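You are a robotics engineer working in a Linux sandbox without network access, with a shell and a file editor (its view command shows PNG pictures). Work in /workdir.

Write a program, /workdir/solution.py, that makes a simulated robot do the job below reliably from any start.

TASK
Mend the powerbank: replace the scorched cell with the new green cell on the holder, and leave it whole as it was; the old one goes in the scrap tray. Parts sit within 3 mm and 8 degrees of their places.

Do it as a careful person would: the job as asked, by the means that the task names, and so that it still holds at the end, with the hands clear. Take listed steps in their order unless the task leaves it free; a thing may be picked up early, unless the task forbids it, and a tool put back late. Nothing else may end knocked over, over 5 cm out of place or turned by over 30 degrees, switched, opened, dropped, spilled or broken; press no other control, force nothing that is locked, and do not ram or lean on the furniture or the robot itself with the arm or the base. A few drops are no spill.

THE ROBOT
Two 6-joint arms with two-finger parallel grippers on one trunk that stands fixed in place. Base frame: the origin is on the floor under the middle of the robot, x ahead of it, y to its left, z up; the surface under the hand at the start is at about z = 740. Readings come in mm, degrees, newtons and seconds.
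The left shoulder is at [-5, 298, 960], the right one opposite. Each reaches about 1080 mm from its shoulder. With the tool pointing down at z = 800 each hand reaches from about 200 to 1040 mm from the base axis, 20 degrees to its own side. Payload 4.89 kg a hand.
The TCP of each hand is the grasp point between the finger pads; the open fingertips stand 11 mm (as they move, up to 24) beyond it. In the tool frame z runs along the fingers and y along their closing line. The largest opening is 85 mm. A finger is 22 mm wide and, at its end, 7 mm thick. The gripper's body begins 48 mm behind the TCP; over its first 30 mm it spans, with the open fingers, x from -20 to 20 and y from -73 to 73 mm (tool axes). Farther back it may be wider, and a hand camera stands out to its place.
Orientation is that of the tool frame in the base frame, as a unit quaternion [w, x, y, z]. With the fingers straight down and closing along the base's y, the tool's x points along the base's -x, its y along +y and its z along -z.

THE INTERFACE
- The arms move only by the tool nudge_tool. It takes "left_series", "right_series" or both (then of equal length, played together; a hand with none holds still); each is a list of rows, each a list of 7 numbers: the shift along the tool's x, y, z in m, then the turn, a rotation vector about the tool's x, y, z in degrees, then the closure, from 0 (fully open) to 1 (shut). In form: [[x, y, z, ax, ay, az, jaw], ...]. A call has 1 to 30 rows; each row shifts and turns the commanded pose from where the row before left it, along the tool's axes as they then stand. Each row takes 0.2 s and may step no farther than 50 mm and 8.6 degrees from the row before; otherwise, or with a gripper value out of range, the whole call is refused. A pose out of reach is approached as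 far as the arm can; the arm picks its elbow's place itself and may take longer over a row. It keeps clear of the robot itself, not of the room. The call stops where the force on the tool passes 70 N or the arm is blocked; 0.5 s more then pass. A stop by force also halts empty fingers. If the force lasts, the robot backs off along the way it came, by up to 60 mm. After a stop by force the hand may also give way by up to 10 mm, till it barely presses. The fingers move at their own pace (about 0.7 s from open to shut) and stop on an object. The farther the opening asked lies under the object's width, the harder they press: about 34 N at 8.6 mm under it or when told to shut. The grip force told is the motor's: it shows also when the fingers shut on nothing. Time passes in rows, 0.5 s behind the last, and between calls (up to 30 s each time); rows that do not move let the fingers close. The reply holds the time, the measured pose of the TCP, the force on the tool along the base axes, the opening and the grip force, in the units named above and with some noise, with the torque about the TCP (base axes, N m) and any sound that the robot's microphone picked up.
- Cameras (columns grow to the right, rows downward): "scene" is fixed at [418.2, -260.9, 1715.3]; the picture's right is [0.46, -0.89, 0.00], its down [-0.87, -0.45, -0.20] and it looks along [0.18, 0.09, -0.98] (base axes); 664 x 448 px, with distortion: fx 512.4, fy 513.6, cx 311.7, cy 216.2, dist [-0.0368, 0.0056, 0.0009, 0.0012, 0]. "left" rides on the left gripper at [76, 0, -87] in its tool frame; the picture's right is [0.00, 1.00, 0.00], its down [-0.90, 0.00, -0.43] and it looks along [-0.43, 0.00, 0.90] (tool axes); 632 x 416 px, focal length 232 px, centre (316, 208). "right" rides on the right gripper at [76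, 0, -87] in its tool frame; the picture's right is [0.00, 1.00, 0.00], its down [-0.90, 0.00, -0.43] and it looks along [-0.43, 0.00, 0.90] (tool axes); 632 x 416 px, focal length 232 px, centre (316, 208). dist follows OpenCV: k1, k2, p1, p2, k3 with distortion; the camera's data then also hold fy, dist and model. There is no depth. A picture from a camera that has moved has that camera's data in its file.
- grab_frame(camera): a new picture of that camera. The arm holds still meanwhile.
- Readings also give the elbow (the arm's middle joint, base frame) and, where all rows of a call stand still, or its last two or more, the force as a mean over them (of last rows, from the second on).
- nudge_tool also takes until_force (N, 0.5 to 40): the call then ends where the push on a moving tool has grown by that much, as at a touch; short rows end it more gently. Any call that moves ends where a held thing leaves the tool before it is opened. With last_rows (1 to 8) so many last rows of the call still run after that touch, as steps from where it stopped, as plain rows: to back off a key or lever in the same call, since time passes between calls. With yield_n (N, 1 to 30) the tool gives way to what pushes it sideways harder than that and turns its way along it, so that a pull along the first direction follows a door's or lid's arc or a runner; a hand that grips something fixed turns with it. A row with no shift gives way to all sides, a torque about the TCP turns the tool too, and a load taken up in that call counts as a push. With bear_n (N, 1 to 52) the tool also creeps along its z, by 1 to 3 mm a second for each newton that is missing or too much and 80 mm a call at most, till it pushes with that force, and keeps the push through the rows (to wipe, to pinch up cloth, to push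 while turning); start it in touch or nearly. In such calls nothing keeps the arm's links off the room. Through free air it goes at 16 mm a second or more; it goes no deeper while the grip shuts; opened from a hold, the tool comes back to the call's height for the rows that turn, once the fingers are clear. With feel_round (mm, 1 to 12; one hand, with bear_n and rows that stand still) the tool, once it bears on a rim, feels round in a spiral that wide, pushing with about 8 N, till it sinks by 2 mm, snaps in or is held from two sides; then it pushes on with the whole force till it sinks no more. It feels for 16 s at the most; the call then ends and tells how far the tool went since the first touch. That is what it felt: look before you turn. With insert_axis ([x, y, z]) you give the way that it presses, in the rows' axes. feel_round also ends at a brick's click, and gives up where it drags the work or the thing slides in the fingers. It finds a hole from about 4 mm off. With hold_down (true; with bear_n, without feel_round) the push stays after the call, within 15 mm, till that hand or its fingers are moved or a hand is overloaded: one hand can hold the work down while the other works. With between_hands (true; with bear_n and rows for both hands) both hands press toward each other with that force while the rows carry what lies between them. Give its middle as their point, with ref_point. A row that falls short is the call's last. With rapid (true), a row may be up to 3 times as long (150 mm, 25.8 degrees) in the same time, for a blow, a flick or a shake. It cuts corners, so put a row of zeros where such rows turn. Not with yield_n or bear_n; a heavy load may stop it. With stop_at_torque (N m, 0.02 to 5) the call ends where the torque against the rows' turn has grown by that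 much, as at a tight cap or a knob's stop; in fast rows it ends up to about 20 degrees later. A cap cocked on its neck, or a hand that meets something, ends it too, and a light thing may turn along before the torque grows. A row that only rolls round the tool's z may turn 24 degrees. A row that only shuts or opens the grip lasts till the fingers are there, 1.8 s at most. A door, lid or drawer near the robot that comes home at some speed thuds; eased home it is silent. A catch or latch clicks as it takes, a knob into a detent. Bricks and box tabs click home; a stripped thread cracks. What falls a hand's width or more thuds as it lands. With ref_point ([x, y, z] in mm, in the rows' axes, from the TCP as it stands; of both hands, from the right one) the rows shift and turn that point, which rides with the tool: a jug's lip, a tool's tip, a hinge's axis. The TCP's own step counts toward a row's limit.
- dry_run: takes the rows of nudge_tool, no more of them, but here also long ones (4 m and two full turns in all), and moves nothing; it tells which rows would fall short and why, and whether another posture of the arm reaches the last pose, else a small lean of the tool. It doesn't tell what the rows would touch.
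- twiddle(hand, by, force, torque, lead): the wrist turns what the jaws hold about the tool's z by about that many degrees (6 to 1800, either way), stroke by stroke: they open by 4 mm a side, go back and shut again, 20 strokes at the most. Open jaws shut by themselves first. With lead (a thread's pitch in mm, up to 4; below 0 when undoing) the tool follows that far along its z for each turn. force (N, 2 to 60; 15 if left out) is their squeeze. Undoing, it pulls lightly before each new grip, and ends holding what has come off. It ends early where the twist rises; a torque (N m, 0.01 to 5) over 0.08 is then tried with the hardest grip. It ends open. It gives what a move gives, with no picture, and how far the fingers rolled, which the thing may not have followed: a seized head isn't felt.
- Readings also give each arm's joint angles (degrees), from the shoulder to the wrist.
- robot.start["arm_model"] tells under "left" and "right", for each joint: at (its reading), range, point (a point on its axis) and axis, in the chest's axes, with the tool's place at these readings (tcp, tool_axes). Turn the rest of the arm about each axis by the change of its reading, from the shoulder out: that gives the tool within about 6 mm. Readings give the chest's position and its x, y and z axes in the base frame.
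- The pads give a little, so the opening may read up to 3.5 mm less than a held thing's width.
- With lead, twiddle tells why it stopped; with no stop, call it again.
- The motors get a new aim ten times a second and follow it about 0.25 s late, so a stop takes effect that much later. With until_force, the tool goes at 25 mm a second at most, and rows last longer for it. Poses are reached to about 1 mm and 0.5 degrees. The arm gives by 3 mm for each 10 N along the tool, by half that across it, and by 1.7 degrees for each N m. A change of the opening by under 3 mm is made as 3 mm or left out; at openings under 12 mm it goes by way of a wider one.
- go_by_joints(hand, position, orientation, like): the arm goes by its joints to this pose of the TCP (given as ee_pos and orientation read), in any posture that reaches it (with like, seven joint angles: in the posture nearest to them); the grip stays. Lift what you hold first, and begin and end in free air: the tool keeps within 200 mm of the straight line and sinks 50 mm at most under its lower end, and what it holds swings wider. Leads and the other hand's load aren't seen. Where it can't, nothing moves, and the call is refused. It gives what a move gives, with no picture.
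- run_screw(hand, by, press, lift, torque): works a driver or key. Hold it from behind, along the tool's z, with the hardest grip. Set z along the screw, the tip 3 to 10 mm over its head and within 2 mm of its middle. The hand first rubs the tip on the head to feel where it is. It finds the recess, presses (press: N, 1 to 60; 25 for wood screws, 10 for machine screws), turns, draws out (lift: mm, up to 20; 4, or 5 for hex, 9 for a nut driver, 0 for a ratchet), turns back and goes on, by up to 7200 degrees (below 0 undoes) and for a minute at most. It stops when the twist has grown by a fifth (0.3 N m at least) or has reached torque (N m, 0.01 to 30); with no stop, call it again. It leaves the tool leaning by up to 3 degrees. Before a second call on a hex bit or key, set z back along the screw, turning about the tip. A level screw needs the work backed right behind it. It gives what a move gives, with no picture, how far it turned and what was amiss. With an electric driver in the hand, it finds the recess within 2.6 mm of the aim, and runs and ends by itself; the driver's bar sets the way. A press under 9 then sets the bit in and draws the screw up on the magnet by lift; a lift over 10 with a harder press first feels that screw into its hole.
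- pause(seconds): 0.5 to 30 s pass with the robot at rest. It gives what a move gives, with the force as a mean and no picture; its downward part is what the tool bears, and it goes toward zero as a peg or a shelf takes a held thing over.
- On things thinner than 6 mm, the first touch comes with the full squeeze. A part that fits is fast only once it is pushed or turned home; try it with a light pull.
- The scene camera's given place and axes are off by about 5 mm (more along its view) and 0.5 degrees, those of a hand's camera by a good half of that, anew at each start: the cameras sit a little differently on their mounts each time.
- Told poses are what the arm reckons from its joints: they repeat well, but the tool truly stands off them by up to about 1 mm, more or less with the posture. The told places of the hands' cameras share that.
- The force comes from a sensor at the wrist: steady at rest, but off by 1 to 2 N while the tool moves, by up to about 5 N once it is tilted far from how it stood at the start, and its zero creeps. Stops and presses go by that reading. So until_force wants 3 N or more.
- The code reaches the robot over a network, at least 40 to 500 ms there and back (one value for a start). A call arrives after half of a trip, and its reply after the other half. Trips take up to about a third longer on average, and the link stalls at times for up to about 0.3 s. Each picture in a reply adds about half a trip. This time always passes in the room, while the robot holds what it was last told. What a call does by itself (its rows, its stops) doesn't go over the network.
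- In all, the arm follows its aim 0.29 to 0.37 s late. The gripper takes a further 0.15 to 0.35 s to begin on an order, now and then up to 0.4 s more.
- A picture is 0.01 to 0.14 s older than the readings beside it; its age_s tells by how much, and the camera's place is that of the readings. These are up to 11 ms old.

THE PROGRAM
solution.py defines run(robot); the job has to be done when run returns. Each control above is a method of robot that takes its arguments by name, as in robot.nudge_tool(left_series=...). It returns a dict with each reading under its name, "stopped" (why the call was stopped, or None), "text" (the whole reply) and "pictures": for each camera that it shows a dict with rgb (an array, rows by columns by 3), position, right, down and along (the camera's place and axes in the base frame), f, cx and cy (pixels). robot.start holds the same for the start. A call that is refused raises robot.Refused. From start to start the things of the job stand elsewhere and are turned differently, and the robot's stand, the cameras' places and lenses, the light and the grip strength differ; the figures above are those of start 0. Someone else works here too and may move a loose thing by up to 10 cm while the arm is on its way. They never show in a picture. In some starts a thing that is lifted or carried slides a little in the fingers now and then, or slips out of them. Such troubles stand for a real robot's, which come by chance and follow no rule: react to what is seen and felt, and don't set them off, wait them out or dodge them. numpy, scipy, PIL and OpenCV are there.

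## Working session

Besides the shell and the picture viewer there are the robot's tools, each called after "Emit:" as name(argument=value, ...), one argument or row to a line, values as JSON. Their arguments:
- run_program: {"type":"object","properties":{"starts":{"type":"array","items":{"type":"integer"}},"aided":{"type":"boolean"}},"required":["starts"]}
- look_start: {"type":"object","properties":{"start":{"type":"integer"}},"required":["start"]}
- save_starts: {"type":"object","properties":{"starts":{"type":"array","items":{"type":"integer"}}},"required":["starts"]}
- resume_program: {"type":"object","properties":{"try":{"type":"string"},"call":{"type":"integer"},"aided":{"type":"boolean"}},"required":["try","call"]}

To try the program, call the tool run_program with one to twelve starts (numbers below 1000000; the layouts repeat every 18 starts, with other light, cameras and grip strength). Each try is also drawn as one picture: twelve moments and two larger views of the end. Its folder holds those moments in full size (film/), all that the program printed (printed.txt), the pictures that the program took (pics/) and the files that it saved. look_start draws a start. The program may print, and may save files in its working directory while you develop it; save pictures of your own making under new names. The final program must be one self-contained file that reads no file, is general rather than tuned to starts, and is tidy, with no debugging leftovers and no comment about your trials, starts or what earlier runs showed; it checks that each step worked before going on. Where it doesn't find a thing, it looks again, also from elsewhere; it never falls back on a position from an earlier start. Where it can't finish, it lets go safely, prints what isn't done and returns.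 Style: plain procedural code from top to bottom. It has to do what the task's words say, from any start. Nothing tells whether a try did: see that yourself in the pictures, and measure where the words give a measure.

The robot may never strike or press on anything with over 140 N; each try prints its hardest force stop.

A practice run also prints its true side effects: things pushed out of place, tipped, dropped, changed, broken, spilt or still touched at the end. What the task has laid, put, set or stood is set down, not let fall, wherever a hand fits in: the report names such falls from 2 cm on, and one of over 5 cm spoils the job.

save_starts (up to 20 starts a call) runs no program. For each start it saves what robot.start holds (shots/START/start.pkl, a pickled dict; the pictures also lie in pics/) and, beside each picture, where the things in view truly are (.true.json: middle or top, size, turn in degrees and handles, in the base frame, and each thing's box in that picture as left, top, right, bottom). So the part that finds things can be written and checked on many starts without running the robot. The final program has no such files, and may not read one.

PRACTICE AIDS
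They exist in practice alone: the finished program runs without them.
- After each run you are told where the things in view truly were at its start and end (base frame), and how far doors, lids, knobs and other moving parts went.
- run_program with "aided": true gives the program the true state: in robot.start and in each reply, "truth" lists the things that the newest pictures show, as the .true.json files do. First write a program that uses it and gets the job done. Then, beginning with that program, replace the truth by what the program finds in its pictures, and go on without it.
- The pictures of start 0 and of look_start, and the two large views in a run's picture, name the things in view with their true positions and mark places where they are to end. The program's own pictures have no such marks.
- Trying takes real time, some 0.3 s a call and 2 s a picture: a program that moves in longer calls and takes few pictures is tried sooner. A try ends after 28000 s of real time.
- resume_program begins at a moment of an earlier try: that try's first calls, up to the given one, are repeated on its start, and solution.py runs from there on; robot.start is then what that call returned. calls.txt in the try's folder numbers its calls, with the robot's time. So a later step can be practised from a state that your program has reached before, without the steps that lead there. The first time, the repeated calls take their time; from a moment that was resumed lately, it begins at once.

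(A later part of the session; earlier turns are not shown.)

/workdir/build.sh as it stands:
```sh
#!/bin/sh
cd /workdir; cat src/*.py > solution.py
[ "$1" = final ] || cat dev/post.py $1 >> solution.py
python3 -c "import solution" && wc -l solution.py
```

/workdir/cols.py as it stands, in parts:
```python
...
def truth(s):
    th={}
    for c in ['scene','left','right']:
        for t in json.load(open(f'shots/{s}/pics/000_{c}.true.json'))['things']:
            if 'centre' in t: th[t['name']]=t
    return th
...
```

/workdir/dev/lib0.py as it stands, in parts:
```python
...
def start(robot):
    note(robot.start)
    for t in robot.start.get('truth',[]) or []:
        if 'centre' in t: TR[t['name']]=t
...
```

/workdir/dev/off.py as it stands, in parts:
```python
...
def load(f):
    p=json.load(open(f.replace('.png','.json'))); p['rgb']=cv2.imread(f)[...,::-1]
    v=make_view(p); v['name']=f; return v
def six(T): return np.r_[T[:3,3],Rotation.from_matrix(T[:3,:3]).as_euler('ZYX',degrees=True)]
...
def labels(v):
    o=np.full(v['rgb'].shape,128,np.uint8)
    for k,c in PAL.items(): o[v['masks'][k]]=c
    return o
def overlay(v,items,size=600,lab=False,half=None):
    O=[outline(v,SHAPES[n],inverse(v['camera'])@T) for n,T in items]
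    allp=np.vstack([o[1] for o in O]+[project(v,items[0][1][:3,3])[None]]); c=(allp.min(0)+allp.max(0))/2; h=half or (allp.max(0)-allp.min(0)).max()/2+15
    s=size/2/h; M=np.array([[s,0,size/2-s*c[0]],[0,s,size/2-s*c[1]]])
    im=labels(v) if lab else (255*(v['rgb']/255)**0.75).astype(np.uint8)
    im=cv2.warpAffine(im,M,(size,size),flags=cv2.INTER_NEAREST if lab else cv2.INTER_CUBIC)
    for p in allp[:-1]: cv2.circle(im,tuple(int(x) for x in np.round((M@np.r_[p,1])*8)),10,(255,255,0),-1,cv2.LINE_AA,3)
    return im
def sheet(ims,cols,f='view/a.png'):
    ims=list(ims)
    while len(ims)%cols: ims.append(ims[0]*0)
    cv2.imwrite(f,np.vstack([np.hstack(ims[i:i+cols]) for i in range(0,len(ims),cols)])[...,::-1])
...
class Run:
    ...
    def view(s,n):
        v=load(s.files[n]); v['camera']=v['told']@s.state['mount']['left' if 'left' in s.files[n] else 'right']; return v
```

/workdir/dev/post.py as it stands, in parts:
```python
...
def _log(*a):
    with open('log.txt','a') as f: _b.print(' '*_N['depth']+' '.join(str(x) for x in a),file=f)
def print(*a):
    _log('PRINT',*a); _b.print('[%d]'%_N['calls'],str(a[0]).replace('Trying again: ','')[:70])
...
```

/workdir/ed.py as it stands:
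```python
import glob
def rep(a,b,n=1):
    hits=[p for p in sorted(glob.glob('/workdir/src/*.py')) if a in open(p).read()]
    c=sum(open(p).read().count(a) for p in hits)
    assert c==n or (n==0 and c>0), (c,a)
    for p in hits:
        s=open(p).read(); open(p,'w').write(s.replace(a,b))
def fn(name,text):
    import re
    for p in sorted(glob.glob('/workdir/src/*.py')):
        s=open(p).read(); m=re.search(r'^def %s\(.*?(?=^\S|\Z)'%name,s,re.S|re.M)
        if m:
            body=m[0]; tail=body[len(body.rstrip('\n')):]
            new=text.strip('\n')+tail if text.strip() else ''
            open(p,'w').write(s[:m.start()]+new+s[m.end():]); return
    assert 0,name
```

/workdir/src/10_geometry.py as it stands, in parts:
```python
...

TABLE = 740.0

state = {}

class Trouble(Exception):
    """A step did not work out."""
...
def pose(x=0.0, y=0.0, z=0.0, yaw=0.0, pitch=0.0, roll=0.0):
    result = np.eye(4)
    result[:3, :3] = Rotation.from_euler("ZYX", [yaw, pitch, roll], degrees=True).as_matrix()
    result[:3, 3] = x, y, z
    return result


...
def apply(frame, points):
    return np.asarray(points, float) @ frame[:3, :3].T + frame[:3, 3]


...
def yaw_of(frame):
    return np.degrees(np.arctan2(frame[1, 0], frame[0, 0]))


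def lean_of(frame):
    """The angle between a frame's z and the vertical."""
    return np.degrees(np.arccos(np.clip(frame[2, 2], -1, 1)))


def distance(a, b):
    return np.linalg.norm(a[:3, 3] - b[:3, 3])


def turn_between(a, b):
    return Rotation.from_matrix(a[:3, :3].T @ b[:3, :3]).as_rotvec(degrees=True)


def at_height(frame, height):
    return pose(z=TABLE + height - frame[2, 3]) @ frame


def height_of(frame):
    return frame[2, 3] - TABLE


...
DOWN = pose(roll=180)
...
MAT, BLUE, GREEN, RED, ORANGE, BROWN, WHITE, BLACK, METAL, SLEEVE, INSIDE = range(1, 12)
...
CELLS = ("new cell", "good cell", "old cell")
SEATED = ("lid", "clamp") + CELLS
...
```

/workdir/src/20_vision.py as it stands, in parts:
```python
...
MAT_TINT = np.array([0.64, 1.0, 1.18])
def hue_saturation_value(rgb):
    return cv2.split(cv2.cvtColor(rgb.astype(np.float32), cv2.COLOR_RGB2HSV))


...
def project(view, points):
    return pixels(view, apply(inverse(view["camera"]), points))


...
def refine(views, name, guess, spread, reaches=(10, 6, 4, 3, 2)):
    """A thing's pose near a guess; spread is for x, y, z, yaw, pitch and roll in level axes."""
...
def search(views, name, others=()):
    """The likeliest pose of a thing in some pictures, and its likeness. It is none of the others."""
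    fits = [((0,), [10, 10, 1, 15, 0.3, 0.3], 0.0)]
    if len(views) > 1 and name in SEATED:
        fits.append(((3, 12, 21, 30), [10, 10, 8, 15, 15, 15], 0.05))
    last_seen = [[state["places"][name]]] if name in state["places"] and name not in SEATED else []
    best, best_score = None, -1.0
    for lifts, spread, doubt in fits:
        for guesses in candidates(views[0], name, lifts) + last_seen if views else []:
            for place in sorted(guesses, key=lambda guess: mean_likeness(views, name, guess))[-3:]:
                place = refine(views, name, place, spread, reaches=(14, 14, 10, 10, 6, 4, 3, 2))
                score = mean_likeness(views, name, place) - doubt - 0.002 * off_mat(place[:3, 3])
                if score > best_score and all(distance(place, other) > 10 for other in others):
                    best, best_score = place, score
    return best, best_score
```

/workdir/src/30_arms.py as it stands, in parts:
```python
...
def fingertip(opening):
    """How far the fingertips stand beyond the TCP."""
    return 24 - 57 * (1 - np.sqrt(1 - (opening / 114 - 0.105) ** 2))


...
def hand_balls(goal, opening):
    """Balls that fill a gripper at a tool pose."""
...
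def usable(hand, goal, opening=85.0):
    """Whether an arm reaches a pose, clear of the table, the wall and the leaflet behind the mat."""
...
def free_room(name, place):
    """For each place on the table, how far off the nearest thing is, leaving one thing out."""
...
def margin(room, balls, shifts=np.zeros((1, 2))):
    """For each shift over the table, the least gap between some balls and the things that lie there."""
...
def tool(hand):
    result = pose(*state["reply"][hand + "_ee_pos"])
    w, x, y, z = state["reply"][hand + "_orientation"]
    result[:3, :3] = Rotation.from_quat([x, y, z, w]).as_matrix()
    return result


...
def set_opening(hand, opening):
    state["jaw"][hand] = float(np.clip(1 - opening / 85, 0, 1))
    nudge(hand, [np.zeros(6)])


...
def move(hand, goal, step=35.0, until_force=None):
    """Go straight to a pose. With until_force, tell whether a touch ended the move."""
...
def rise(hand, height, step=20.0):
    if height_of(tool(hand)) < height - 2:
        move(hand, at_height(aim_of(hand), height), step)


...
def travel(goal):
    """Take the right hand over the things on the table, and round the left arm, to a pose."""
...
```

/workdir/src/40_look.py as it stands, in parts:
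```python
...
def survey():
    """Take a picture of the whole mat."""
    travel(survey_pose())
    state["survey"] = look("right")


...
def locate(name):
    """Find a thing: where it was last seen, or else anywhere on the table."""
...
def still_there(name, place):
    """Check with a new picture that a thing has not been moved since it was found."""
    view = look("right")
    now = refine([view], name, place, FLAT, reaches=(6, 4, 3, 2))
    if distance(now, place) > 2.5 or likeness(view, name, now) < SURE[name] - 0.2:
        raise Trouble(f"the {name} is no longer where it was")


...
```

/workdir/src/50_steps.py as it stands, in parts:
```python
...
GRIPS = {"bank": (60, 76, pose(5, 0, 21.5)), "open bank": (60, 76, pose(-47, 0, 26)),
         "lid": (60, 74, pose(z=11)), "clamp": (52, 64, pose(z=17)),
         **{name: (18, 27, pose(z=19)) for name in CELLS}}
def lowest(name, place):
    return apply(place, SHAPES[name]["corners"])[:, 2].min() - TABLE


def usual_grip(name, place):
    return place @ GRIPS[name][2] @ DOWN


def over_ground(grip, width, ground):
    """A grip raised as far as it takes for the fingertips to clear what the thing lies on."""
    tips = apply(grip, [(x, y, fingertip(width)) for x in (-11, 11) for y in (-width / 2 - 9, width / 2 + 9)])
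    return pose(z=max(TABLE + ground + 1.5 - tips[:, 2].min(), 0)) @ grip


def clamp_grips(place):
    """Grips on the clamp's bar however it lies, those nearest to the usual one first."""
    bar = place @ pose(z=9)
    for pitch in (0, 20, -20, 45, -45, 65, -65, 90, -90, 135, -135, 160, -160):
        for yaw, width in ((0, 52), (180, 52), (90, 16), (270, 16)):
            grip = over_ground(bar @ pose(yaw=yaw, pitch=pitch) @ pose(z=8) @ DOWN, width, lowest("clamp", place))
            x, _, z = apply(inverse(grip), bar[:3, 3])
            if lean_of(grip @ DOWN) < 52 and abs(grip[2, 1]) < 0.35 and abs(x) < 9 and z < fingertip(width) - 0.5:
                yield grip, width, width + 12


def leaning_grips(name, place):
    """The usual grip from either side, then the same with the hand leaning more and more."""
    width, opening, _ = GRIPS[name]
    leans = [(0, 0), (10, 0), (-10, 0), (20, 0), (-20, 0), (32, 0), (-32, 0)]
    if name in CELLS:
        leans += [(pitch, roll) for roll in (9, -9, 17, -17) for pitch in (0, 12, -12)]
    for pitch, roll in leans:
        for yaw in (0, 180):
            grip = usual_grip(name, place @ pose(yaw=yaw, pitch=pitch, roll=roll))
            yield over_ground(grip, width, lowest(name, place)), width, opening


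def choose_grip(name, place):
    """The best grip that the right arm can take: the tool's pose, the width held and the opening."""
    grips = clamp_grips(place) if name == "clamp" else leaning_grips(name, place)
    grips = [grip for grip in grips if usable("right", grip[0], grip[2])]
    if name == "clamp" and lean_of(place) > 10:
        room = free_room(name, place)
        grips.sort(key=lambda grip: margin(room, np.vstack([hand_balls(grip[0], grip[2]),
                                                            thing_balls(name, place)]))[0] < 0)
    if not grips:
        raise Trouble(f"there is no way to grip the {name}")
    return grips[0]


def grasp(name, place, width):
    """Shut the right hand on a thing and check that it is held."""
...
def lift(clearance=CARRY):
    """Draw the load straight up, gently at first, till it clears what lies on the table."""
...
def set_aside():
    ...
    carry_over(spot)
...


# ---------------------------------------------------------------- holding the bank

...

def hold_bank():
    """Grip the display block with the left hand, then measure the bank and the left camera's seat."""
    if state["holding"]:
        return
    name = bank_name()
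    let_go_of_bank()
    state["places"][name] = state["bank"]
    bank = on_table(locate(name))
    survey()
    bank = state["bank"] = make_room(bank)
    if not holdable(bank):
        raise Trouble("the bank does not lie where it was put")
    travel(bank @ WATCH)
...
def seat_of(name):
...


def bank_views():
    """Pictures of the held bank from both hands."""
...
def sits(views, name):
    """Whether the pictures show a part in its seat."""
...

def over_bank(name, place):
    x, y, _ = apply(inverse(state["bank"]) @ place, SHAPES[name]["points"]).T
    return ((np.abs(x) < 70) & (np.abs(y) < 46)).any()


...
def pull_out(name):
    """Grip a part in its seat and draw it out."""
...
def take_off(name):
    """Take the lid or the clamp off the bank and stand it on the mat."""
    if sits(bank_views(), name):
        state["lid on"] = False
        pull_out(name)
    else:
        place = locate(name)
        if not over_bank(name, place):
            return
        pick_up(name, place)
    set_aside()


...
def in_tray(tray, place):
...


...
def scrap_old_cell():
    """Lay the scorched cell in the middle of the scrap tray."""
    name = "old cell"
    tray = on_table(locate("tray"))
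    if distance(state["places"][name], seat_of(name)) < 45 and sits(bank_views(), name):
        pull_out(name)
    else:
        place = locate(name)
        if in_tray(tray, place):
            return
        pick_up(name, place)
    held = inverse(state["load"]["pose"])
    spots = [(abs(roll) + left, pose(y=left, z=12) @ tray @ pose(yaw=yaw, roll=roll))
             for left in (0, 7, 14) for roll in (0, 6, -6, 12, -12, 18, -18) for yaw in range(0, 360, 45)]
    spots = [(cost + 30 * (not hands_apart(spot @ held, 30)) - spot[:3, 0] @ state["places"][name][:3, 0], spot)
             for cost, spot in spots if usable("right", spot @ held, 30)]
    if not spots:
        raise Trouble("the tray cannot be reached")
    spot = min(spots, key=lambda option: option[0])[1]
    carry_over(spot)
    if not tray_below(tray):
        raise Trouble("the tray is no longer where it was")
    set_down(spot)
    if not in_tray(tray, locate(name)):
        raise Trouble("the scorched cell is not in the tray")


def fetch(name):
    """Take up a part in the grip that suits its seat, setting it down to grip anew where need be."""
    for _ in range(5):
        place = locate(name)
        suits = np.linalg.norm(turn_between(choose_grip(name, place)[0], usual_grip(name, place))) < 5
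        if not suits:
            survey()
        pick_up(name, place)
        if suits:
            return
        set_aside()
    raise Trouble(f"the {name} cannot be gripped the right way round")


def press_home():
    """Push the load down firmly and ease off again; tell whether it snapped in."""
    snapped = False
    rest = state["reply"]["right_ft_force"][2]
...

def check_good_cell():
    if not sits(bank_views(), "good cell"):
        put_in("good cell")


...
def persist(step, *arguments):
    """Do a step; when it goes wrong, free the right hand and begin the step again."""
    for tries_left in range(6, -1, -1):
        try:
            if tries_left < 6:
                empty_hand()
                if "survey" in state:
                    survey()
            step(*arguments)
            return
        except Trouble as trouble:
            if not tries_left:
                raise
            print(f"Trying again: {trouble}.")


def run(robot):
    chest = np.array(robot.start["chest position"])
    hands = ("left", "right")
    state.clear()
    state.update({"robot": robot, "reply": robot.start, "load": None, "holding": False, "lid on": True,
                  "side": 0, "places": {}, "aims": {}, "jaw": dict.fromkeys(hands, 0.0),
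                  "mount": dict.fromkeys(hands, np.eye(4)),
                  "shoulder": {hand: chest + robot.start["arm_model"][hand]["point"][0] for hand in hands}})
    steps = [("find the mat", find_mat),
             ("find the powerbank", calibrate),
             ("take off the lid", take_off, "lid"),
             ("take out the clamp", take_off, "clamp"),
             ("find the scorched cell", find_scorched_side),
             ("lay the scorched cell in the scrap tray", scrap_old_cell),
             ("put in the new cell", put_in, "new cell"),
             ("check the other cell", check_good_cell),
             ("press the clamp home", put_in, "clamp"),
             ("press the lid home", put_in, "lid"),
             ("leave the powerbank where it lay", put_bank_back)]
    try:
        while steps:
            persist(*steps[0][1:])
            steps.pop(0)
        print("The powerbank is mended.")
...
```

```bash
cd /workdir && python3 - <<'E'
import json,glob
for f in glob.glob('/workdir/shots/11/**/*right*.true.json',recursive=True):
    j=json.load(open(f)); L=j if isinstance(j,list) else j.get('things',[])
    for t in L:
        if t['name'] in('green cell','holder','scrap tray'): print(t)
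E
cat > zs.py <<'E'
exec(open('dev/off.py').read())
res={}
for d in sorted([d for a in sys.argv[1:] for d in glob.glob('/workdir/runs/%03d_start*'%int(a))]):
    R=Run(int(d.split('/')[-1][:3]),d.split('start')[1])
    for l in R.lines:
        m=re.search(r'= search \[v(\d+),v(\d+)\] (.*?) \[.*-> \[\((.*?)\),([\d.]+)',l)
        if m and float(m[5])>0.5:
            V=[R.view(int(m[1])),R.view(int(m[2]))]; P=pose(*map(float,m[4].split())); n=m[3]
            Q=refine(V,n,P,[10,10,8,15,0.3,0.3],(6,4,3,2))
            rest={'lid':12,'clamp':12,'new cell':9,'old cell':12}.get(n,0)
            res.setdefault(n,[]).append(Q[2,3]-740-rest)
for n,v in res.items(): print(n,np.sort(v).round(1))
E
python3 zs.py 13 14 15
```

```text
{'name': 'green cell', 'centre': [599.0, -300.0, 752.0], 'size': [65.0, 18.0, 18.0], 'yaw': 166.0, 'tilt': 6, 'foot_top_z': [740.0, 765.0], 'box': [315, 142, 333, 180]}
{'name': 'scrap tray', 'top': [606.0, -194.0, 743.0], 'size': [108.0, 98.0], 'yaw': -103.0}
{'name': 'holder', 'centre': [639.0, -350.0, 747.0], 'size': [92.0, 104.0, 15.0], 'yaw': -56.0, 'tilt': 0, 'foot_top_z': [740.0, 755.0], 'box': [262, 144, 331, 212]}
{'name': 'scrap tray', 'centre': [606.0, -194.0, 754.0], 'size': [120.0, 110.0, 28.0], 'yaw': 77.0, 'tilt': 0, 'foot_top_z': [740.0, 768.0], 'box': [343, 127, 426, 200]}
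bank [-0.4 -0.4 -0.3 -0.2 -0.2 -0.2 -0.2 -0.2 -0.1 -0.1 -0.1 -0.1 -0.1 -0.  -0.   0.   0.   0.   0.   0.   0.   0.1  0.1  0.1  0.1  0.1  0.1  0.1  0.1  0.2  0.2  0.2  0.2  0.2  0.2  0.2  0.2  0.2  0.3
  0.3  0.3  0.3  0.4  0.4  0.4  0.4  0.4  0.5  0.5  0.5  0.5  0.6  0.6]
tray [-2.6 -2.  -1.8 -1.4 -1.2 -1.  -1.  -0.9 -0.8 -0.7 -0.7 -0.4 -0.3 -0.2]
old cell [-2.3 -1.6  0.2  0.6  1.   1.1  1.2  1.3  1.4  1.5  2.3  2.4  4.5]
new cell [0.  0.7 0.9 0.9 1.3 1.3 1.4 1.4 1.4 1.4 1.5 1.5 1.5 1.7 1.9 1.9 1.9 1.9 2.1 3.4 4.5]
clamp [-4.2 -0.3 -0.3  0.   0.   0.3  0.3  0.4  0.4  0.6  0.6  0.6  0.8  1.   1.4  3.6]
lid [-0.6 -0.4 -0.4 -0.4 -0.4 -0.3 -0.3 -0.1 -0.1 -0.   0.1  0.1]
open bank [-6.2 -5.7 -5.3 -5.  -5.  -4.8 -4.8 -4.  -0.8 -0.8 -0.7 -0.5 -0.2  0.2  1. ]
```

```bash
cd /workdir && python3 - <<'E'
from ed import *
rep('''"clamp": (52, 64, pose(z=17)),''','''"clamp": (52, 64, pose(z=19)),''')
rep('''@ pose(z=8) @ DOWN, width, lowest("clamp", place))''','''@ pose(z=10) @ DOWN, width, lowest("clamp", place))''')
fn('leaning_grips','''
def leaning_grips(name, place):
    """The usual grip, then grips off the middle or by a cell's ends, each with the hand leaning more and more."""
    width, opening, usual = GRIPS[name]
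    ways = [(pose(x), usual, width, opening) for x in (0, -22, 22)]
    leans = [(0, 0), (10, 0), (-10, 0), (20, 0), (-20, 0), (32, 0), (-32, 0)]
    if name in CELLS:
        ways += [(pose(y=y, yaw=90), pose(z=12), 65, 74) for y in (-5, 5)]
        leans += [(pitch, roll) for roll in (9, -9, 17, -17) for pitch in (0, 12, -12)]
    for way, back, width, opening in ways:
        for pitch, roll in leans:
            for yaw in (0, 180):
                grip = place @ way @ pose(yaw=yaw, pitch=pitch, roll=roll) @ back @ DOWN
                yield over_ground(grip, width, lowest(name, place)), width, opening


def fingertips(grip, opening):
    return apply(grip, [(0, side * opening / 2, fingertip(opening)) for side in (-1, 1)])


def times_failed(grip, opening):
    """How often a grip with the fingertips at the same places has failed."""
    tips = fingertips(grip, opening)
    return sum(min(np.abs(tips - other).max() for other in (failed, failed[::-1])) < 5 for failed in state["failed"])
''')
fn('choose_grip','''
def choose_grip(name, place):
    """The best grip that the right arm can take: the tool's pose, the width held and the opening."""
    grips = clamp_grips(place) if name == "clamp" else leaning_grips(name, place)
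    grips = [(grip, width, opening) for grip, width, opening in grips if usable("right", grip, opening)]
    if not grips:
        raise Trouble(f"there is no way to grip the {name}")
    costs = np.array([100.0 * times_failed(grip, opening) for grip, _, opening in grips])
    if costs.any() or (name == "clamp" and lean_of(place) > 10):
        room = free_room(name, place)
        costs -= [min(margin(room, hand_balls(grip, opening))[0], 0) // 3 for grip, _, opening in grips]
    return grips[np.argmin(costs)]
''')
fn('pick_up','''
def pick_up(name, place, grip, width, opening):
    """Grip a thing that lies loose, and lift it."""
    before = grip @ pose(z=-24)
    rise("right", 75)
    state["jaw"]["right"] = 0.0
    travel(at_height(before, max(height_of(before), 75)))
    still_there(name, place)
    set_opening("right", opening)
    state["failed"].append(fingertips(grip, opening))
    touched = move("right", before, step=5, until_force=5) or move("right", grip, step=4, until_force=5)
    if touched and distance(tool("right"), grip) > (10 if name == "lid" else 2):
        raise Trouble(f"the fingers met something on the way to the {name}")
    grasp(name, place, width)
    state["failed"].pop()
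    lift()
''')
rep('''        if not over_bank(name, place):
            return
        pick_up(name, place)''','''        if not over_bank(name, place):
            return
        pick_up(name, place, *choose_grip(name, place))''')
rep('''    else:
        place = locate(name)
        if in_tray(tray, place):
            return
        pick_up(name, place)
''','''    elif in_tray(tray, locate(name)):
        return
    else:
        fetch(name)
''')
fn('fetch','')
rep('''# ---------------------------------------------------------------- holding the bank''','''def fetch(name):
    """Take up a loose thing in its usual grip, setting it down to grip anew where need be."""
    for _ in range(5):
        place = locate(name)
        grip, width, opening = choose_grip(name, place)
        usual = usual_grip(name, place)
        suits = np.linalg.norm(turn_between(grip, usual)) < 5 and distance(grip, usual) < 5
        if not suits:
            survey()
        pick_up(name, place, grip, width, opening)
        if suits:
            return
        set_aside()
    raise Trouble(f"the {name} cannot be gripped the right way round")


# ---------------------------------------------------------------- holding the bank''')
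rep('''"side": 0, "places": {},''','''"side": 0, "places": {}, "failed": [],''')
rep('''                    best, best_score = place, score
    return best, best_score''','''                    best, best_score = place, score
    if len(fits) > 1 and best is not None:
        raised = refine(views, name, best, [10, 10, 8, 15, 0.3, 0.3], reaches=(6, 4, 3, 2))
        if height_of(raised) > height_of(best) + 2.5:
            return raised, best_score
    return best, best_score''')
rep('''    if distance(state["places"][name], seat_of(name)) < 45 and sits(bank_views(), name):
        pull_out(name)''','''    if in_seat(name):
        pull_out(name)''')
rep('''def over_bank(name, place):''','''def in_seat(name):
    """Whether a part that was last near its seat lies in it."""
    near = name in state["places"] and distance(state["places"][name], seat_of(name)) < 60
    return near and sits(bank_views(), name)


def over_bank(name, place):''')
rep('''    hold_bank()
    fetch(name)
    if not state["holding"]:''','''    hold_bank()
    if name in CELLS and in_seat(name):
        return
    fetch(name)
    if not state["holding"]:''')
fn('check_good_cell','')
rep('''("check the other cell", check_good_cell)''','''("check the other cell", put_in, "good cell")''')
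rep('''    for tries_left in range(6, -1, -1):
        try:
            if tries_left < 6:''','''    for attempt in range(1, ATTEMPTS + 1):
        try:
            if attempt > 1:''')
rep('''            if not tries_left:''','''            if attempt == ATTEMPTS:''')
rep('''TABLE = 740.0
''','''TABLE = 740.0
ATTEMPTS = 10
''')
E
cat > dev/slip.py <<'E'

# ======== DEV: injected slips ========
import zlib as _z
_SL={'rng':None,'left':None}
_nudge=nudge
_carry=carry_over
def carry_over(place,*a,**k):
    if _SL['rng'] is None:
        _SL['rng']=np.random.default_rng(_z.crc32(np.asarray(state['robot'].start['pictures']['scene']['rgb']).tobytes()))
        _SL['left']={n:2 for n in SEATED}
    n=state['load']['name']
    _SL['arm']= _SL['left'][n]>0 and _SL['rng'].random()<0.6
    try: return _carry(place,*a,**k)
    finally: _SL['arm']=False
def nudge(hand,rows,**o):
    if _SL.get('arm') and hand=='right' and state['load'] and len(rows)>2:
        _SL['arm']=False; L=state['load']; _SL['left'][L['name']]-=1
        k=int(_SL['rng'].integers(0,len(rows))); rr=list(rows[:k+3])
        j=float(np.clip(1-(L['width']+8)/85,0,1))
        _log('INJECT slip',L['name'],k,len(rows))
        state['robot'].nudge_tool(right_series=[[float(v) for v in r]+[1.0 if i<k else j] for i,r in enumerate(rr)])
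        state['reply']=state['robot'].nudge_tool(right_series=[[0,0,0,0,0,0,j]])
        state['reply']=state['robot'].nudge_tool(right_series=[[0,0,-0.02,0,0,0,j]])
        state['aims'].pop('right')
        return _nudge(hand,[np.zeros(6)])
    return _nudge(hand,rows,**o)
E
./build.sh dev/slip.py
```

```text
1467 solution.py
```

Emit:
run_program(
  starts=[18,20,21,23],
  aided=true,
)

```text
start 18: the program ran to its end; ended at 519 s after 336 calls; force stops 0; side effects: none; picture: runs/016_start18/film.png
truly, at the start (base frame, mm): powerbank middle [500.0, -126.0, 755.0], turned -74.0 degrees; green cell middle [661.0, -405.0, 749.0], turned 96.0 degrees; powerbank lid middle [504.0, -142.0, 758.0], turned -74.0 degrees; scrap tray top [697.0, -275.0, 743.0], turned -178.0 degrees; black charger box middle [505.0, 140.0, 753.0], turned -96.0 degrees; orange cable box middle [625.0, 140.0, 749.0], turned -96.0 degrees; holder middle [507.0, -272.0, 747.0], turned -93.0 degrees; brown mailer right inner wall middle [515.0, 241.0, 741.0], turned to 0.0 degrees (shut 90.0, open 0.0); brown mailer right wall top middle [515.0, 275.0, 741.0], turned to 0.0 degrees (shut 90.0, open 0.0); brown mailer right outer wall middle [515.0, 310.0, 741.0], turned to -0.0 degrees (shut 90.0, open 0.0); brown mailer right back ear middle [604.0, 319.0, 741.0], turned to -0.0 degrees (shut 90.0, open 0.0); scrap tray middle [697.0, -275.0, 754.0], turned 2.0 degrees; brown mailer right front ear middle [426.0, 319.0, 741.0], turned to -0.0 degrees (shut 90.0, open 0.0)
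truly, at the end (base frame, mm): powerbank middle [499.0, -126.0, 755.0], turned -74.0 degrees; green cell middle [518.0, -139.0, 752.0], turned -74.0 degrees; green cell middle [491.0, -147.0, 751.0], turned -74.0 degrees; cell clamp middle [539.0, -366.0, 752.0], turned 113.0 degrees; powerbank lid middle [608.0, -90.0, 752.0], turned -70.0 degrees; scorched cell middle [698.0, -274.0, 753.0], turned -88.0 degrees; scrap tray top [697.0, -275.0, 743.0], turned -178.0 degrees; holder middle [507.0, -272.0, 747.0], turned -92.0 degrees; scrap tray middle [697.0, -275.0, 754.0], turned 2.0 degrees; brown mailer right inner wall middle [515.0, 241.0, 741.0], turned to 0.0 degrees (shut 90.0, open 0.0); black charger box middle [505.0, 140.0, 753.0], turned -96.0 degrees; brown mailer right wall top middle [515.0, 275.0, 741.0], turned to 0.0 degrees (shut 90.0, open 0.0); brown mailer right outer wall middle [515.0, 310.0, 741.0], turned to -0.0 degrees (shut 90.0, open 0.0); brown mailer right front ear middle [426.0, 319.0, 741.0], turned to -0.0 degrees (shut 90.0, open 0.0); brown mailer right back ear middle [604.0, 319.0, 741.0], turned to -0.0 degrees (shut 90.0, open 0.0); orange cable box middle [625.0, 140.0, 749.0], turned -96.0 degrees
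truly, parts that move: brown mailer right inner wall turns from 90 (shut) to 0 (open) degrees: 0 at the start, 0 to 0 on the way, 0 at the end; brown mailer right wall top turns from 90 (shut) to 0 (open) degrees: 0 at the start, 0 to 0 on the way, 0 at the end; brown mailer right outer wall turns from 90 (shut) to 0 (open) degrees: -0 at the start, -0 to -0 on the way, -0 at the end; brown mailer right back ear turns from 90 (shut) to 0 (open) degrees: -0 at the start, -0 to -0 on the way, -0 at the end; brown mailer right front ear turns from 90 (shut) to 0 (open) degrees: -0 at the start, -0 to -0 on the way, -0 at the end; brown mailer front wall turns from 90 (shut) to 0 (open) degrees: 0 at the start, 0 to 0 on the way, 0 at the end; brown mailer right lid wing turns from 90 (shut) to 0 (open) degrees: 0 at the start, 0 to 0 on the way, 0 at the end; brown mailer back wall turns from 90 (shut) to 0 (open) degrees: -0 at the start, -0 to -0 on the way, -0 at the end
[47] the lid slipped out of the fingers.
[61] the fingers met something on the way to the lid.
[83] the lid slipped out of the fingers.
[105] the clamp slipped out of the fingers.
[161] the new cell slipped out of the fingers.
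[180] the new cell slipped out of the fingers.
[273] the clamp slipped out of the fingers.
[283] there is no way to grip the clamp.
[289] there is no way to grip the clamp.
[295] there is no way to grip the clamp.
[301] there is no way to grip the clamp.
[307] there is no way to grip the clamp.
[313] there is no way to grip the clamp.
[319] there is no way to grip the clamp.
[325] there is no way to grip the clamp.
[331] Stopped: there is no way to grip the clamp. Not done: press the clamp

start 20: the program ran to its end; ended at 223 s after 163 calls; force stops 0; side effects: none; picture: runs/016_start20/film.png
truly, at the start (base frame, mm): powerbank middle [734.0, -213.0, 755.0], turned -75.0 degrees; green cell middle [652.0, -273.0, 749.0], turned 91.0 degrees; powerbank lid middle [738.0, -230.0, 758.0], turned -75.0 degrees; scrap tray top [732.0, -429.0, 743.0], turned 91.0 degrees; holder middle [551.0, -387.0, 747.0], turned -97.0 degrees; black charger box middle [605.0, 90.0, 753.0], turned -96.0 degrees; scrap tray middle [732.0, -429.0, 754.0], turned -89.0 degrees; brown mailer right inner wall middle [615.0, 191.0, 741.0], turned to 0.0 degrees (shut 90.0, open 0.0); orange cable box middle [725.0, 90.0, 749.0], turned -96.0 degrees; brown mailer right wall top middle [615.0, 225.0, 741.0], turned to 0.0 degrees (shut 90.0, open 0.0); brown mailer right outer wall middle [615.0, 260.0, 741.0], turned to -0.0 degrees (shut 90.0, open 0.0); brown mailer right front ear middle [526.0, 269.0, 741.0], turned to -0.0 degrees (shut 90.0, open 0.0); brown mailer right back ear middle [704.0, 269.0, 741.0], turned to -0.0 degrees (shut 90.0, open 0.0); powerbank leaflet middle [932.0, -340.0, 873.0], turned -90.0 degrees
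truly, at the end (base frame, mm): powerbank middle [736.0, -214.0, 755.0], turned -75.0 degrees; green cell middle [754.0, -227.0, 751.0], turned -75.0 degrees; cell clamp middle [697.0, -302.0, 752.0], turned 97.0 degrees; powerbank lid middle [574.0, -186.0, 752.0], turned -122.0 degrees; scorched cell middle [727.0, -234.0, 751.0], turned -75.0 degrees; scrap tray top [732.0, -429.0, 743.0], turned 91.0 degrees; scrap tray middle [732.0, -429.0, 754.0], turned -89.0 degrees; powerbank leaflet middle [932.0, -340.0, 873.0], turned -90.0 degrees; holder middle [551.0, -387.0, 747.0], turned -97.0 degrees; orange cable box middle [725.0, 90.0, 749.0], turned -96.0 degrees
truly, parts that move: brown mailer right inner wall turns from 90 (shut) to 0 (open) degrees: 0 at the start, 0 to 0 on the way, 0 at the end; brown mailer right wall top turns from 90 (shut) to 0 (open) degrees: 0 at the start, 0 to 0 on the way, 0 at the end; brown mailer right outer wall turns from 90 (shut) to 0 (open) degrees: -0 at the start, -0 to -0 on the way, -0 at the end; brown mailer right front ear turns from 90 (shut) to 0 (open) degrees: -0 at the start, -0 to -0 on the way, -0 at the end; brown mailer right back ear turns from 90 (shut) to 0 (open) degrees: -0 at the start, -0 to -0 on the way, -0 at the end; brown mailer front wall turns from 90 (shut) to 0 (open) degrees: 0 at the start, 0 to 0 on the way, 0 at the end; brown mailer back wall turns from 90 (shut) to 0 (open) degrees: -0 at the start, -0 to -0 on the way, -0 at the end; brown mailer right lid wing turns from 90 (shut) to 0 (open) degrees: 0 at the start, 0 to 0 on the way, 0 at the end
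[47] the lid slipped out of the fingers.
[73] the clamp slipped out of the fingers.
[86] there is no way to grip the clamp.
[95] there is no way to grip the clamp.
[104] there is no way to grip the clamp.
[113] there is no way to grip the clamp.
[122] there is no way to grip the clamp.
[131] there is no way to grip the clamp.
[140] there is no way to grip the clamp.
[149] there is no way to grip the clamp.
[158] Stopped: there is no way to grip the clamp. Not done: take out the cla

start 21: the program ran to its end; ended at 627 s after 422 calls; force stops 0; side effects: none; picture: runs/016_start21/film.png
truly, at the start (base frame, mm): powerbank middle [608.0, -210.0, 755.0], turned -91.0 degrees; green cell middle [509.0, -304.0, 749.0], turned -107.0 degrees; powerbank lid middle [608.0, -227.0, 758.0], turned -91.0 degrees; scrap tray top [679.0, -388.0, 743.0], turned 86.0 degrees; holder middle [501.0, -424.0, 747.0], turned -118.0 degrees; black charger box middle [555.0, 40.0, 753.0], turned -96.0 degrees; scrap tray middle [679.0, -388.0, 754.0], turned -94.0 degrees; orange cable box middle [675.0, 40.0, 749.0], turned -96.0 degrees; brown mailer right inner wall middle [565.0, 141.0, 741.0], turned to 0.0 degrees (shut 90.0, open 0.0); brown mailer right wall top middle [565.0, 175.0, 741.0], turned to 0.0 degrees (shut 90.0, open 0.0); brown mailer right outer wall middle [565.0, 210.0, 741.0], turned to -0.0 degrees (shut 90.0, open 0.0); brown mailer right front ear middle [476.0, 219.0, 741.0], turned to -0.0 degrees (shut 90.0, open 0.0); brown mailer right back ear middle [654.0, 219.0, 741.0], turned to -0.0 degrees (shut 90.0, open 0.0); brown mailer right lid wing middle [745.0, 230.0, 741.0], turned to 0.0 degrees (shut 90.0, open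 0.0)
truly, at the end (base frame, mm): powerbank middle [608.0, -210.0, 755.0], turned -91.0 degrees; green cell middle [623.0, -227.0, 751.0], turned -91.0 degrees; green cell middle [594.0, -227.0, 751.0], turned -91.0 degrees; cell clamp middle [550.0, -213.0, 752.0], turned -74.0 degrees; powerbank lid middle [691.0, -229.0, 752.0], turned -86.0 degrees; scorched cell middle [678.0, -395.0, 753.0], turned -91.0 degrees; scrap tray top [679.0, -395.0, 743.0], turned 89.0 degrees; brown mailer right front ear middle [476.0, 219.0, 741.0], turned to -0.0 degrees (shut 90.0, open 0.0); scrap tray middle [679.0, -395.0, 754.0], turned -91.0 degrees; brown mailer right outer wall middle [565.0, 210.0, 741.0], turned to -0.0 degrees (shut 90.0, open 0.0); brown mailer right wall top middle [565.0, 175.0, 741.0], turned to 0.0 degrees (shut 90.0, open 0.0); brown mailer front wall middle [475.0, 340.0, 741.0], turned to 0.0 degrees (shut 90.0, open 0.0); black charger box middle [555.0, 40.0, 753.0], turned -96.0 degrees; brown mailer right inner wall middle [565.0, 141.0, 741.0], turned to 0.0 degrees (shut 90.0, open 0.0); holder middle [501.0, -424.0, 747.0], turned -118.0 degrees; brown mailer middle [565.0, 340.0, 741.0], turned -90.0 degrees
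truly, parts that move: brown mailer right inner wall turns from 90 (shut) to 0 (open) degrees: 0 at the start, 0 to 0 on the way, 0 at the end; brown mailer right wall top turns from 90 (shut) to 0 (open) degrees: 0 at the start, 0 to 0 on the way, 0 at the end; brown mailer right outer wall turns from 90 (shut) to 0 (open) degrees: -0 at the start, -0 to -0 on the way, -0 at the end; brown mailer right front ear turns from 90 (shut) to 0 (open) degrees: -0 at the start, -0 to -0 on the way, -0 at the end; brown mailer right back ear turns from 90 (shut) to 0 (open) degrees: -0 at the start, -0 to -0 on the way, -0 at the end; brown mailer right lid wing turns from 90 (shut) to 0 (open) degrees: 0 at the start, 0 to 0 on the way, 0 at the end; brown mailer front wall turns from 90 (shut) to 0 (open) degrees: 0 at the start, 0 to 0 on the way, 0 at the end; brown mailer back wall turns from 90 (shut) to 0 (open) degrees: -0 at the start, -0 to -0 on the way, -0 at the end
[47] the lid slipped out of the fingers.
[69] the clamp slipped out of the fingers.
[98] the old cell slipped out of the fingers.
[121] the fingers met something on the way to the old cell.
[143] the fingers met something on the way to the old cell.
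[162] the fingers met something on the way to the old cell.
[181] the old cell is no longer where it was.
[210] the old cell slipped out of the fingers.
[283] the new cell slipped out of the fingers.
[301] the new cell slipped out of the fingers.
[328] the clamp slipped out of the fingers.
[345] the fingers met something on the way to the clamp.
[359] the fingers met something on the way to the clamp.
[370] the clamp is no longer where it was.
[381] the clamp is no longer where it was.
[392] the clamp is no longer where it was.
[399] there is no way to grip the clamp.
[405] there is no way to grip the clamp.
[411] there is no way to grip the clamp.
[417] Stopped: there is no way to grip the clamp. Not done: press the clamp

start 23: the program ran to its end; ended at 442 s after 308 calls; force stops 0; side effects: none; picture: runs/016_start23/film.png
truly, at the start (base frame, mm): powerbank middle [536.0, -156.0, 755.0], turned -76.0 degrees; green cell middle [455.0, -339.0, 749.0], turned -91.0 degrees; powerbank lid middle [540.0, -172.0, 758.0], turned -76.0 degrees; scrap tray top [716.0, -111.0, 743.0], turned -43.0 degrees; black charger box middle [555.0, 140.0, 753.0], turned -96.0 degrees; orange cable box middle [675.0, 140.0, 749.0], turned -96.0 degrees; scrap tray middle [716.0, -111.0, 754.0], turned 137.0 degrees; brown mailer right inner wall middle [565.0, 241.0, 741.0], turned to 0.0 degrees (shut 90.0, open 0.0); brown mailer right wall top middle [565.0, 275.0, 741.0], turned to 0.0 degrees (shut 90.0, open 0.0); brown mailer right outer wall middle [565.0, 310.0, 741.0], turned to -0.0 degrees (shut 90.0, open 0.0); brown mailer right back ear middle [654.0, 319.0, 741.0], turned to -0.0 degrees (shut 90.0, open 0.0); holder middle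 [641.0, -371.0, 747.0], turned -60.0 degrees; brown mailer right front ear middle [476.0, 319.0, 741.0], turned to -0.0 degrees (shut 90.0, open 0.0); brown mailer right lid wing middle [745.0, 330.0, 741.0], turned to 0.0 degrees (shut 90.0, open 0.0); powerbank leaflet middle [959.0, -138.0, 873.0], turned -88.0 degrees
truly, at the end (base frame, mm): powerbank middle [537.0, -155.0, 755.0], turned -76.0 degrees; green cell middle [555.0, -169.0, 751.0], turned -76.0 degrees; green cell middle [455.0, -339.0, 749.0], turned -91.0 degrees; cell clamp middle [521.0, -278.0, 752.0], turned 89.0 degrees; powerbank lid middle [648.0, -237.0, 752.0], turned -76.0 degrees; scorched cell middle [540.0, -172.0, 760.0], turned -76.0 degrees; scrap tray top [716.0, -111.0, 743.0], turned -43.0 degrees; scrap tray middle [716.0, -111.0, 754.0], turned 137.0 degrees; holder middle [641.0, -371.0, 747.0], turned -60.0 degrees; brown mailer right front ear middle [476.0, 319.0, 741.0], turned to -0.0 degrees (shut 90.0, open 0.0); brown mailer right inner wall middle [565.0, 241.0, 741.0], turned to 0.0 degrees (shut 90.0, open 0.0); black charger box middle [555.0, 140.0, 753.0], turned -96.0 degrees; brown mailer right wall top middle [565.0, 275.0, 741.0], turned to 0.0 degrees (shut 90.0, open 0.0); brown mailer right outer wall middle [565.0, 310.0, 741.0], turned to -0.0 degrees (shut 90.0, open 0.0); brown mailer right back ear middle [654.0, 319.0, 741.0], turned to -0.0 degrees (shut 90.0, open 0.0); brown mailer front wall middle [475.0, 440.0, 741.0], turned to 0.0 degrees (shut 90.0, open 0.0)
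truly, parts that move: brown mailer right inner wall turns from 90 (shut) to 0 (open) degrees: 0 at the start, 0 to 0 on the way, 0 at the end; brown mailer right wall top turns from 90 (shut) to 0 (open) degrees: 0 at the start, 0 to 0 on the way, 0 at the end; brown mailer right outer wall turns from 90 (shut) to 0 (open) degrees: -0 at the start, -0 to -0 on the way, -0 at the end; brown mailer right back ear turns from 90 (shut) to 0 (open) degrees: -0 at the start, -0 to -0 on the way, -0 at the end; brown mailer right front ear turns from 90 (shut) to 0 (open) degrees: -0 at the start, -0 to -0 on the way, -0 at the end; brown mailer right lid wing turns from 90 (shut) to 0 (open) degrees: 0 at the start, 0 to 0 on the way, 0 at the end; brown mailer front wall turns from 90 (shut) to 0 (open) degrees: 0 at the start, 0 to 0 on the way, 0 at the end; brown mailer back wall turns from 90 (shut) to 0 (open) degrees: -0 at the start, -0 to -0 on the way, -0 at the end
[62] the clamp slipped out of the fingers.
[91] the old cell slipped out of the fingers.
[114] the fingers met something on the way to the old cell.
[139] the fingers met something on the way to the old cell.
[164] the fingers met something on the way to the old cell.
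[189] the fingers met something on the way to the old cell.
[211] the old cell is no longer where it was.
[233] the old cell is no longer where it was.
[258] the fingers met something on the way to the old cell.
[280] the old cell is no longer where it was.
[302] Stopped: the old cell is no longer where it was. Not done: lay the sco
```

```bash
cd /workdir && cat > sh.py <<'E'
# sh.py run/start:call ...   overlay of the last close search at or before the call
exec(open('dev/off.py').read())
ims=[]
for a in sys.argv[1:]:
    r,s,c=map(int,re.split('[/:]',a)); R=Run(r,s); last=None
    for l in R.lines:
        m=re.search(r'= search \[v(\d+),v(\d+)\] (.*?) \[.*-> \[\((.*?)\),([-\d.]+)',l)
        if m and int(m[2])<=c: last=m
    m=last; P=pose(*map(float,m[4].split()))
    key={'lid':'pblid','clamp':'cellcla','old cell':'scorche','new cell':'greence','good cell':'greence','tray':'scraptr'}.get(m[3],'pb')
    t=[l for l in R.lines if l.strip().startswith('#%s pic'%m[2])][0]
    print(a,m[3],m[4],m[5],'| true',re.findall(key+r'(\[.*?);',t))
    ims+=[overlay(R.view(int(m[k])),[(m[3],P)],320,half=70) for k in(1,2)]
sheet(ims,4)
E
python3 sh.py 16/18:283 16/20:86 16/21:121 16/21:181 16/21:345 16/21:370 16/23:114 16/23:211
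```

```text
16/18:283 clamp 538.5 -365.4 752.4 113.2 0.0 -180.0 0.90 | true ['[539, -366, 752] 113 180']
16/20:86 clamp 698.5 -301.2 751.9 -81.1 0.0 180.0 0.86 | true ['[697, -302, 752] 97 180']
16/21:121 old cell 656.5 -292.4 748.5 -67.5 -0.0 0.0 0.57 | true ['[660, -291, 749] -60 124']
16/21:181 old cell 656.4 -292.8 748.8 -68.0 -0.0 0.0 0.58 | true ['[660, -291, 749] -60 124']
16/21:345 clamp 560.7 -215.0 760.9 104.7 0.5 159.6 0.84 | true ['[561, -214, 761] -76 159']
16/21:370 clamp 559.1 -215.9 760.9 105.4 -3.0 159.0 0.82 | true ['[560, -215, 761] -75 159']
16/23:114 old cell 539.0 -168.6 756.9 -77.1 3.7 -0.0 0.73 | true ['[540, -173, 760] -77 28']
16/23:211 old cell 539.4 -169.0 758.0 -76.4 2.5 0.0 0.71 | true ['[540, -173, 760] -76 27']
```

View /workdir/view/a.png

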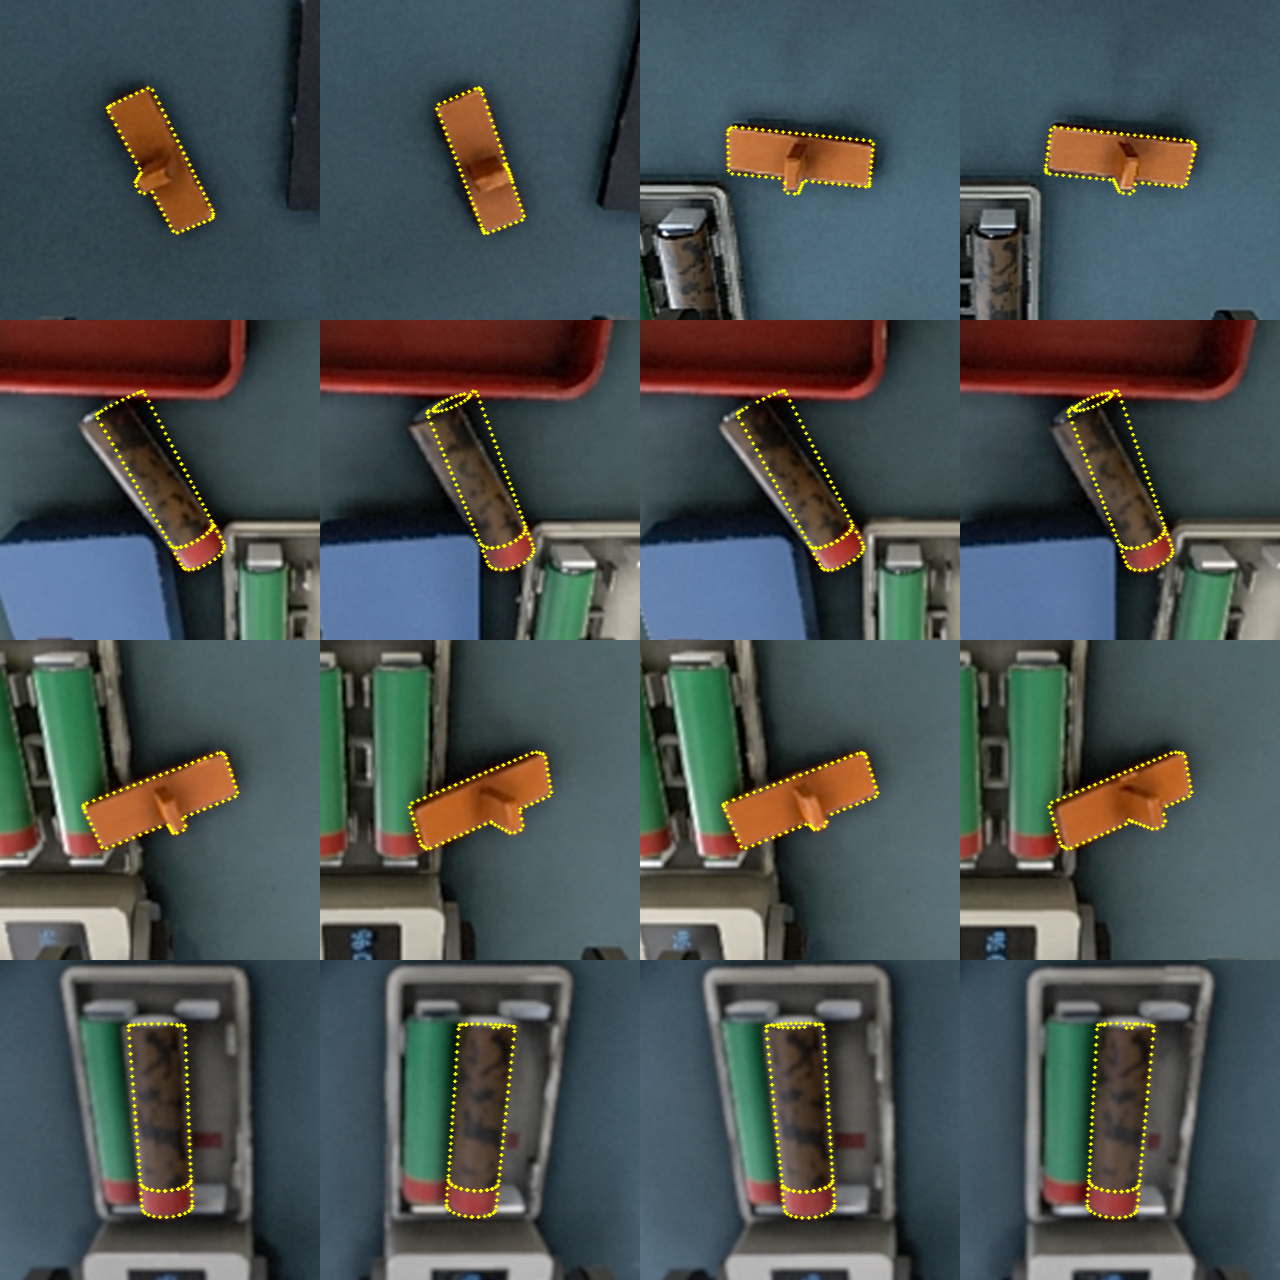

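```bash
cd /workdir && cat > br.py <<'E'
exec(open('dev/off.py').read())
ims=[];rows=[]
for r,s,c in [(16,21,121),(15,10,999),(15,16,999),(16,23,114),(16,18,999)]:
    R=Run(r,s)
    for l in R.lines:
        m=re.search(r'= search \[v(\d+),v(\d+)\] (old cell) \[.*-> \[\((.*?)\),([-\d.]+)',l)
        if m and int(m[2])<=c: last=m
    P=pose(*map(float,last[4].split())); v=R.view(int(last[1]))
    V=[v,R.view(int(last[2]))]; state['places'].pop('old cell',0); Q,sc=search(V,'old cell'); print(six(Q),sc,R.truth[int(last[1])]['scorche'][:3,3],yaw_of(R.truth[int(last[1])]['scorche']))
    smooth=cv2.GaussianBlur(v['rgb'],(0,0),0.7)+1; m=v['masks'][MAT]; tint=np.median(smooth[m]/smooth[m][:,1:2],0)
    h,sa,va=hue_saturation_value(smooth*MAT_TINT/tint); h=(h+40)%360-40
    x,y=project(v,P[:3,3]).astype(int); w=np.s_[y-55:y+55,x-55:x+55]
    cm=lambda a:cv2.applyColorMap(np.clip(a*255,0,255).astype(np.uint8),cv2.COLORMAP_JET)[...,::-1]
    rows.append([cv2.resize(np.ascontiguousarray(i[w]),(256,256),interpolation=cv2.INTER_NEAREST) for i in ((255*(v['rgb']/255)**.75).astype(np.uint8),labels(v),cm((h+10)/50),cm(sa))])
sheet([r[k] for k in range(4) for r in rows],5)
E
python3 br.py
```

```text
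[ 656.54 -292.37  748.47  -67.48   -0.02    0.  ] 0.5707262263608761 [ 660. -291.  749.] -59.99999999999999
[ 762.79 -182.12  756.04  140.73   -0.      0.  ] 0.5265600168240343 [ 754. -179.  753.] -38.0
[ 505.34 -233.45  753.34   58.1    -0.02    0.  ] 0.8236522571812714 [ 510. -224.  753.] -121.0
[ 539.02 -168.56  756.9   -77.1     3.75   -0.  ] 0.7265607420487221 [ 540. -173.  760.] -77.0
[ 698.09 -283.84  752.89   91.63   -0.02    0.  ] 0.8266997087699 [ 698. -274.  753.] -88.0
```

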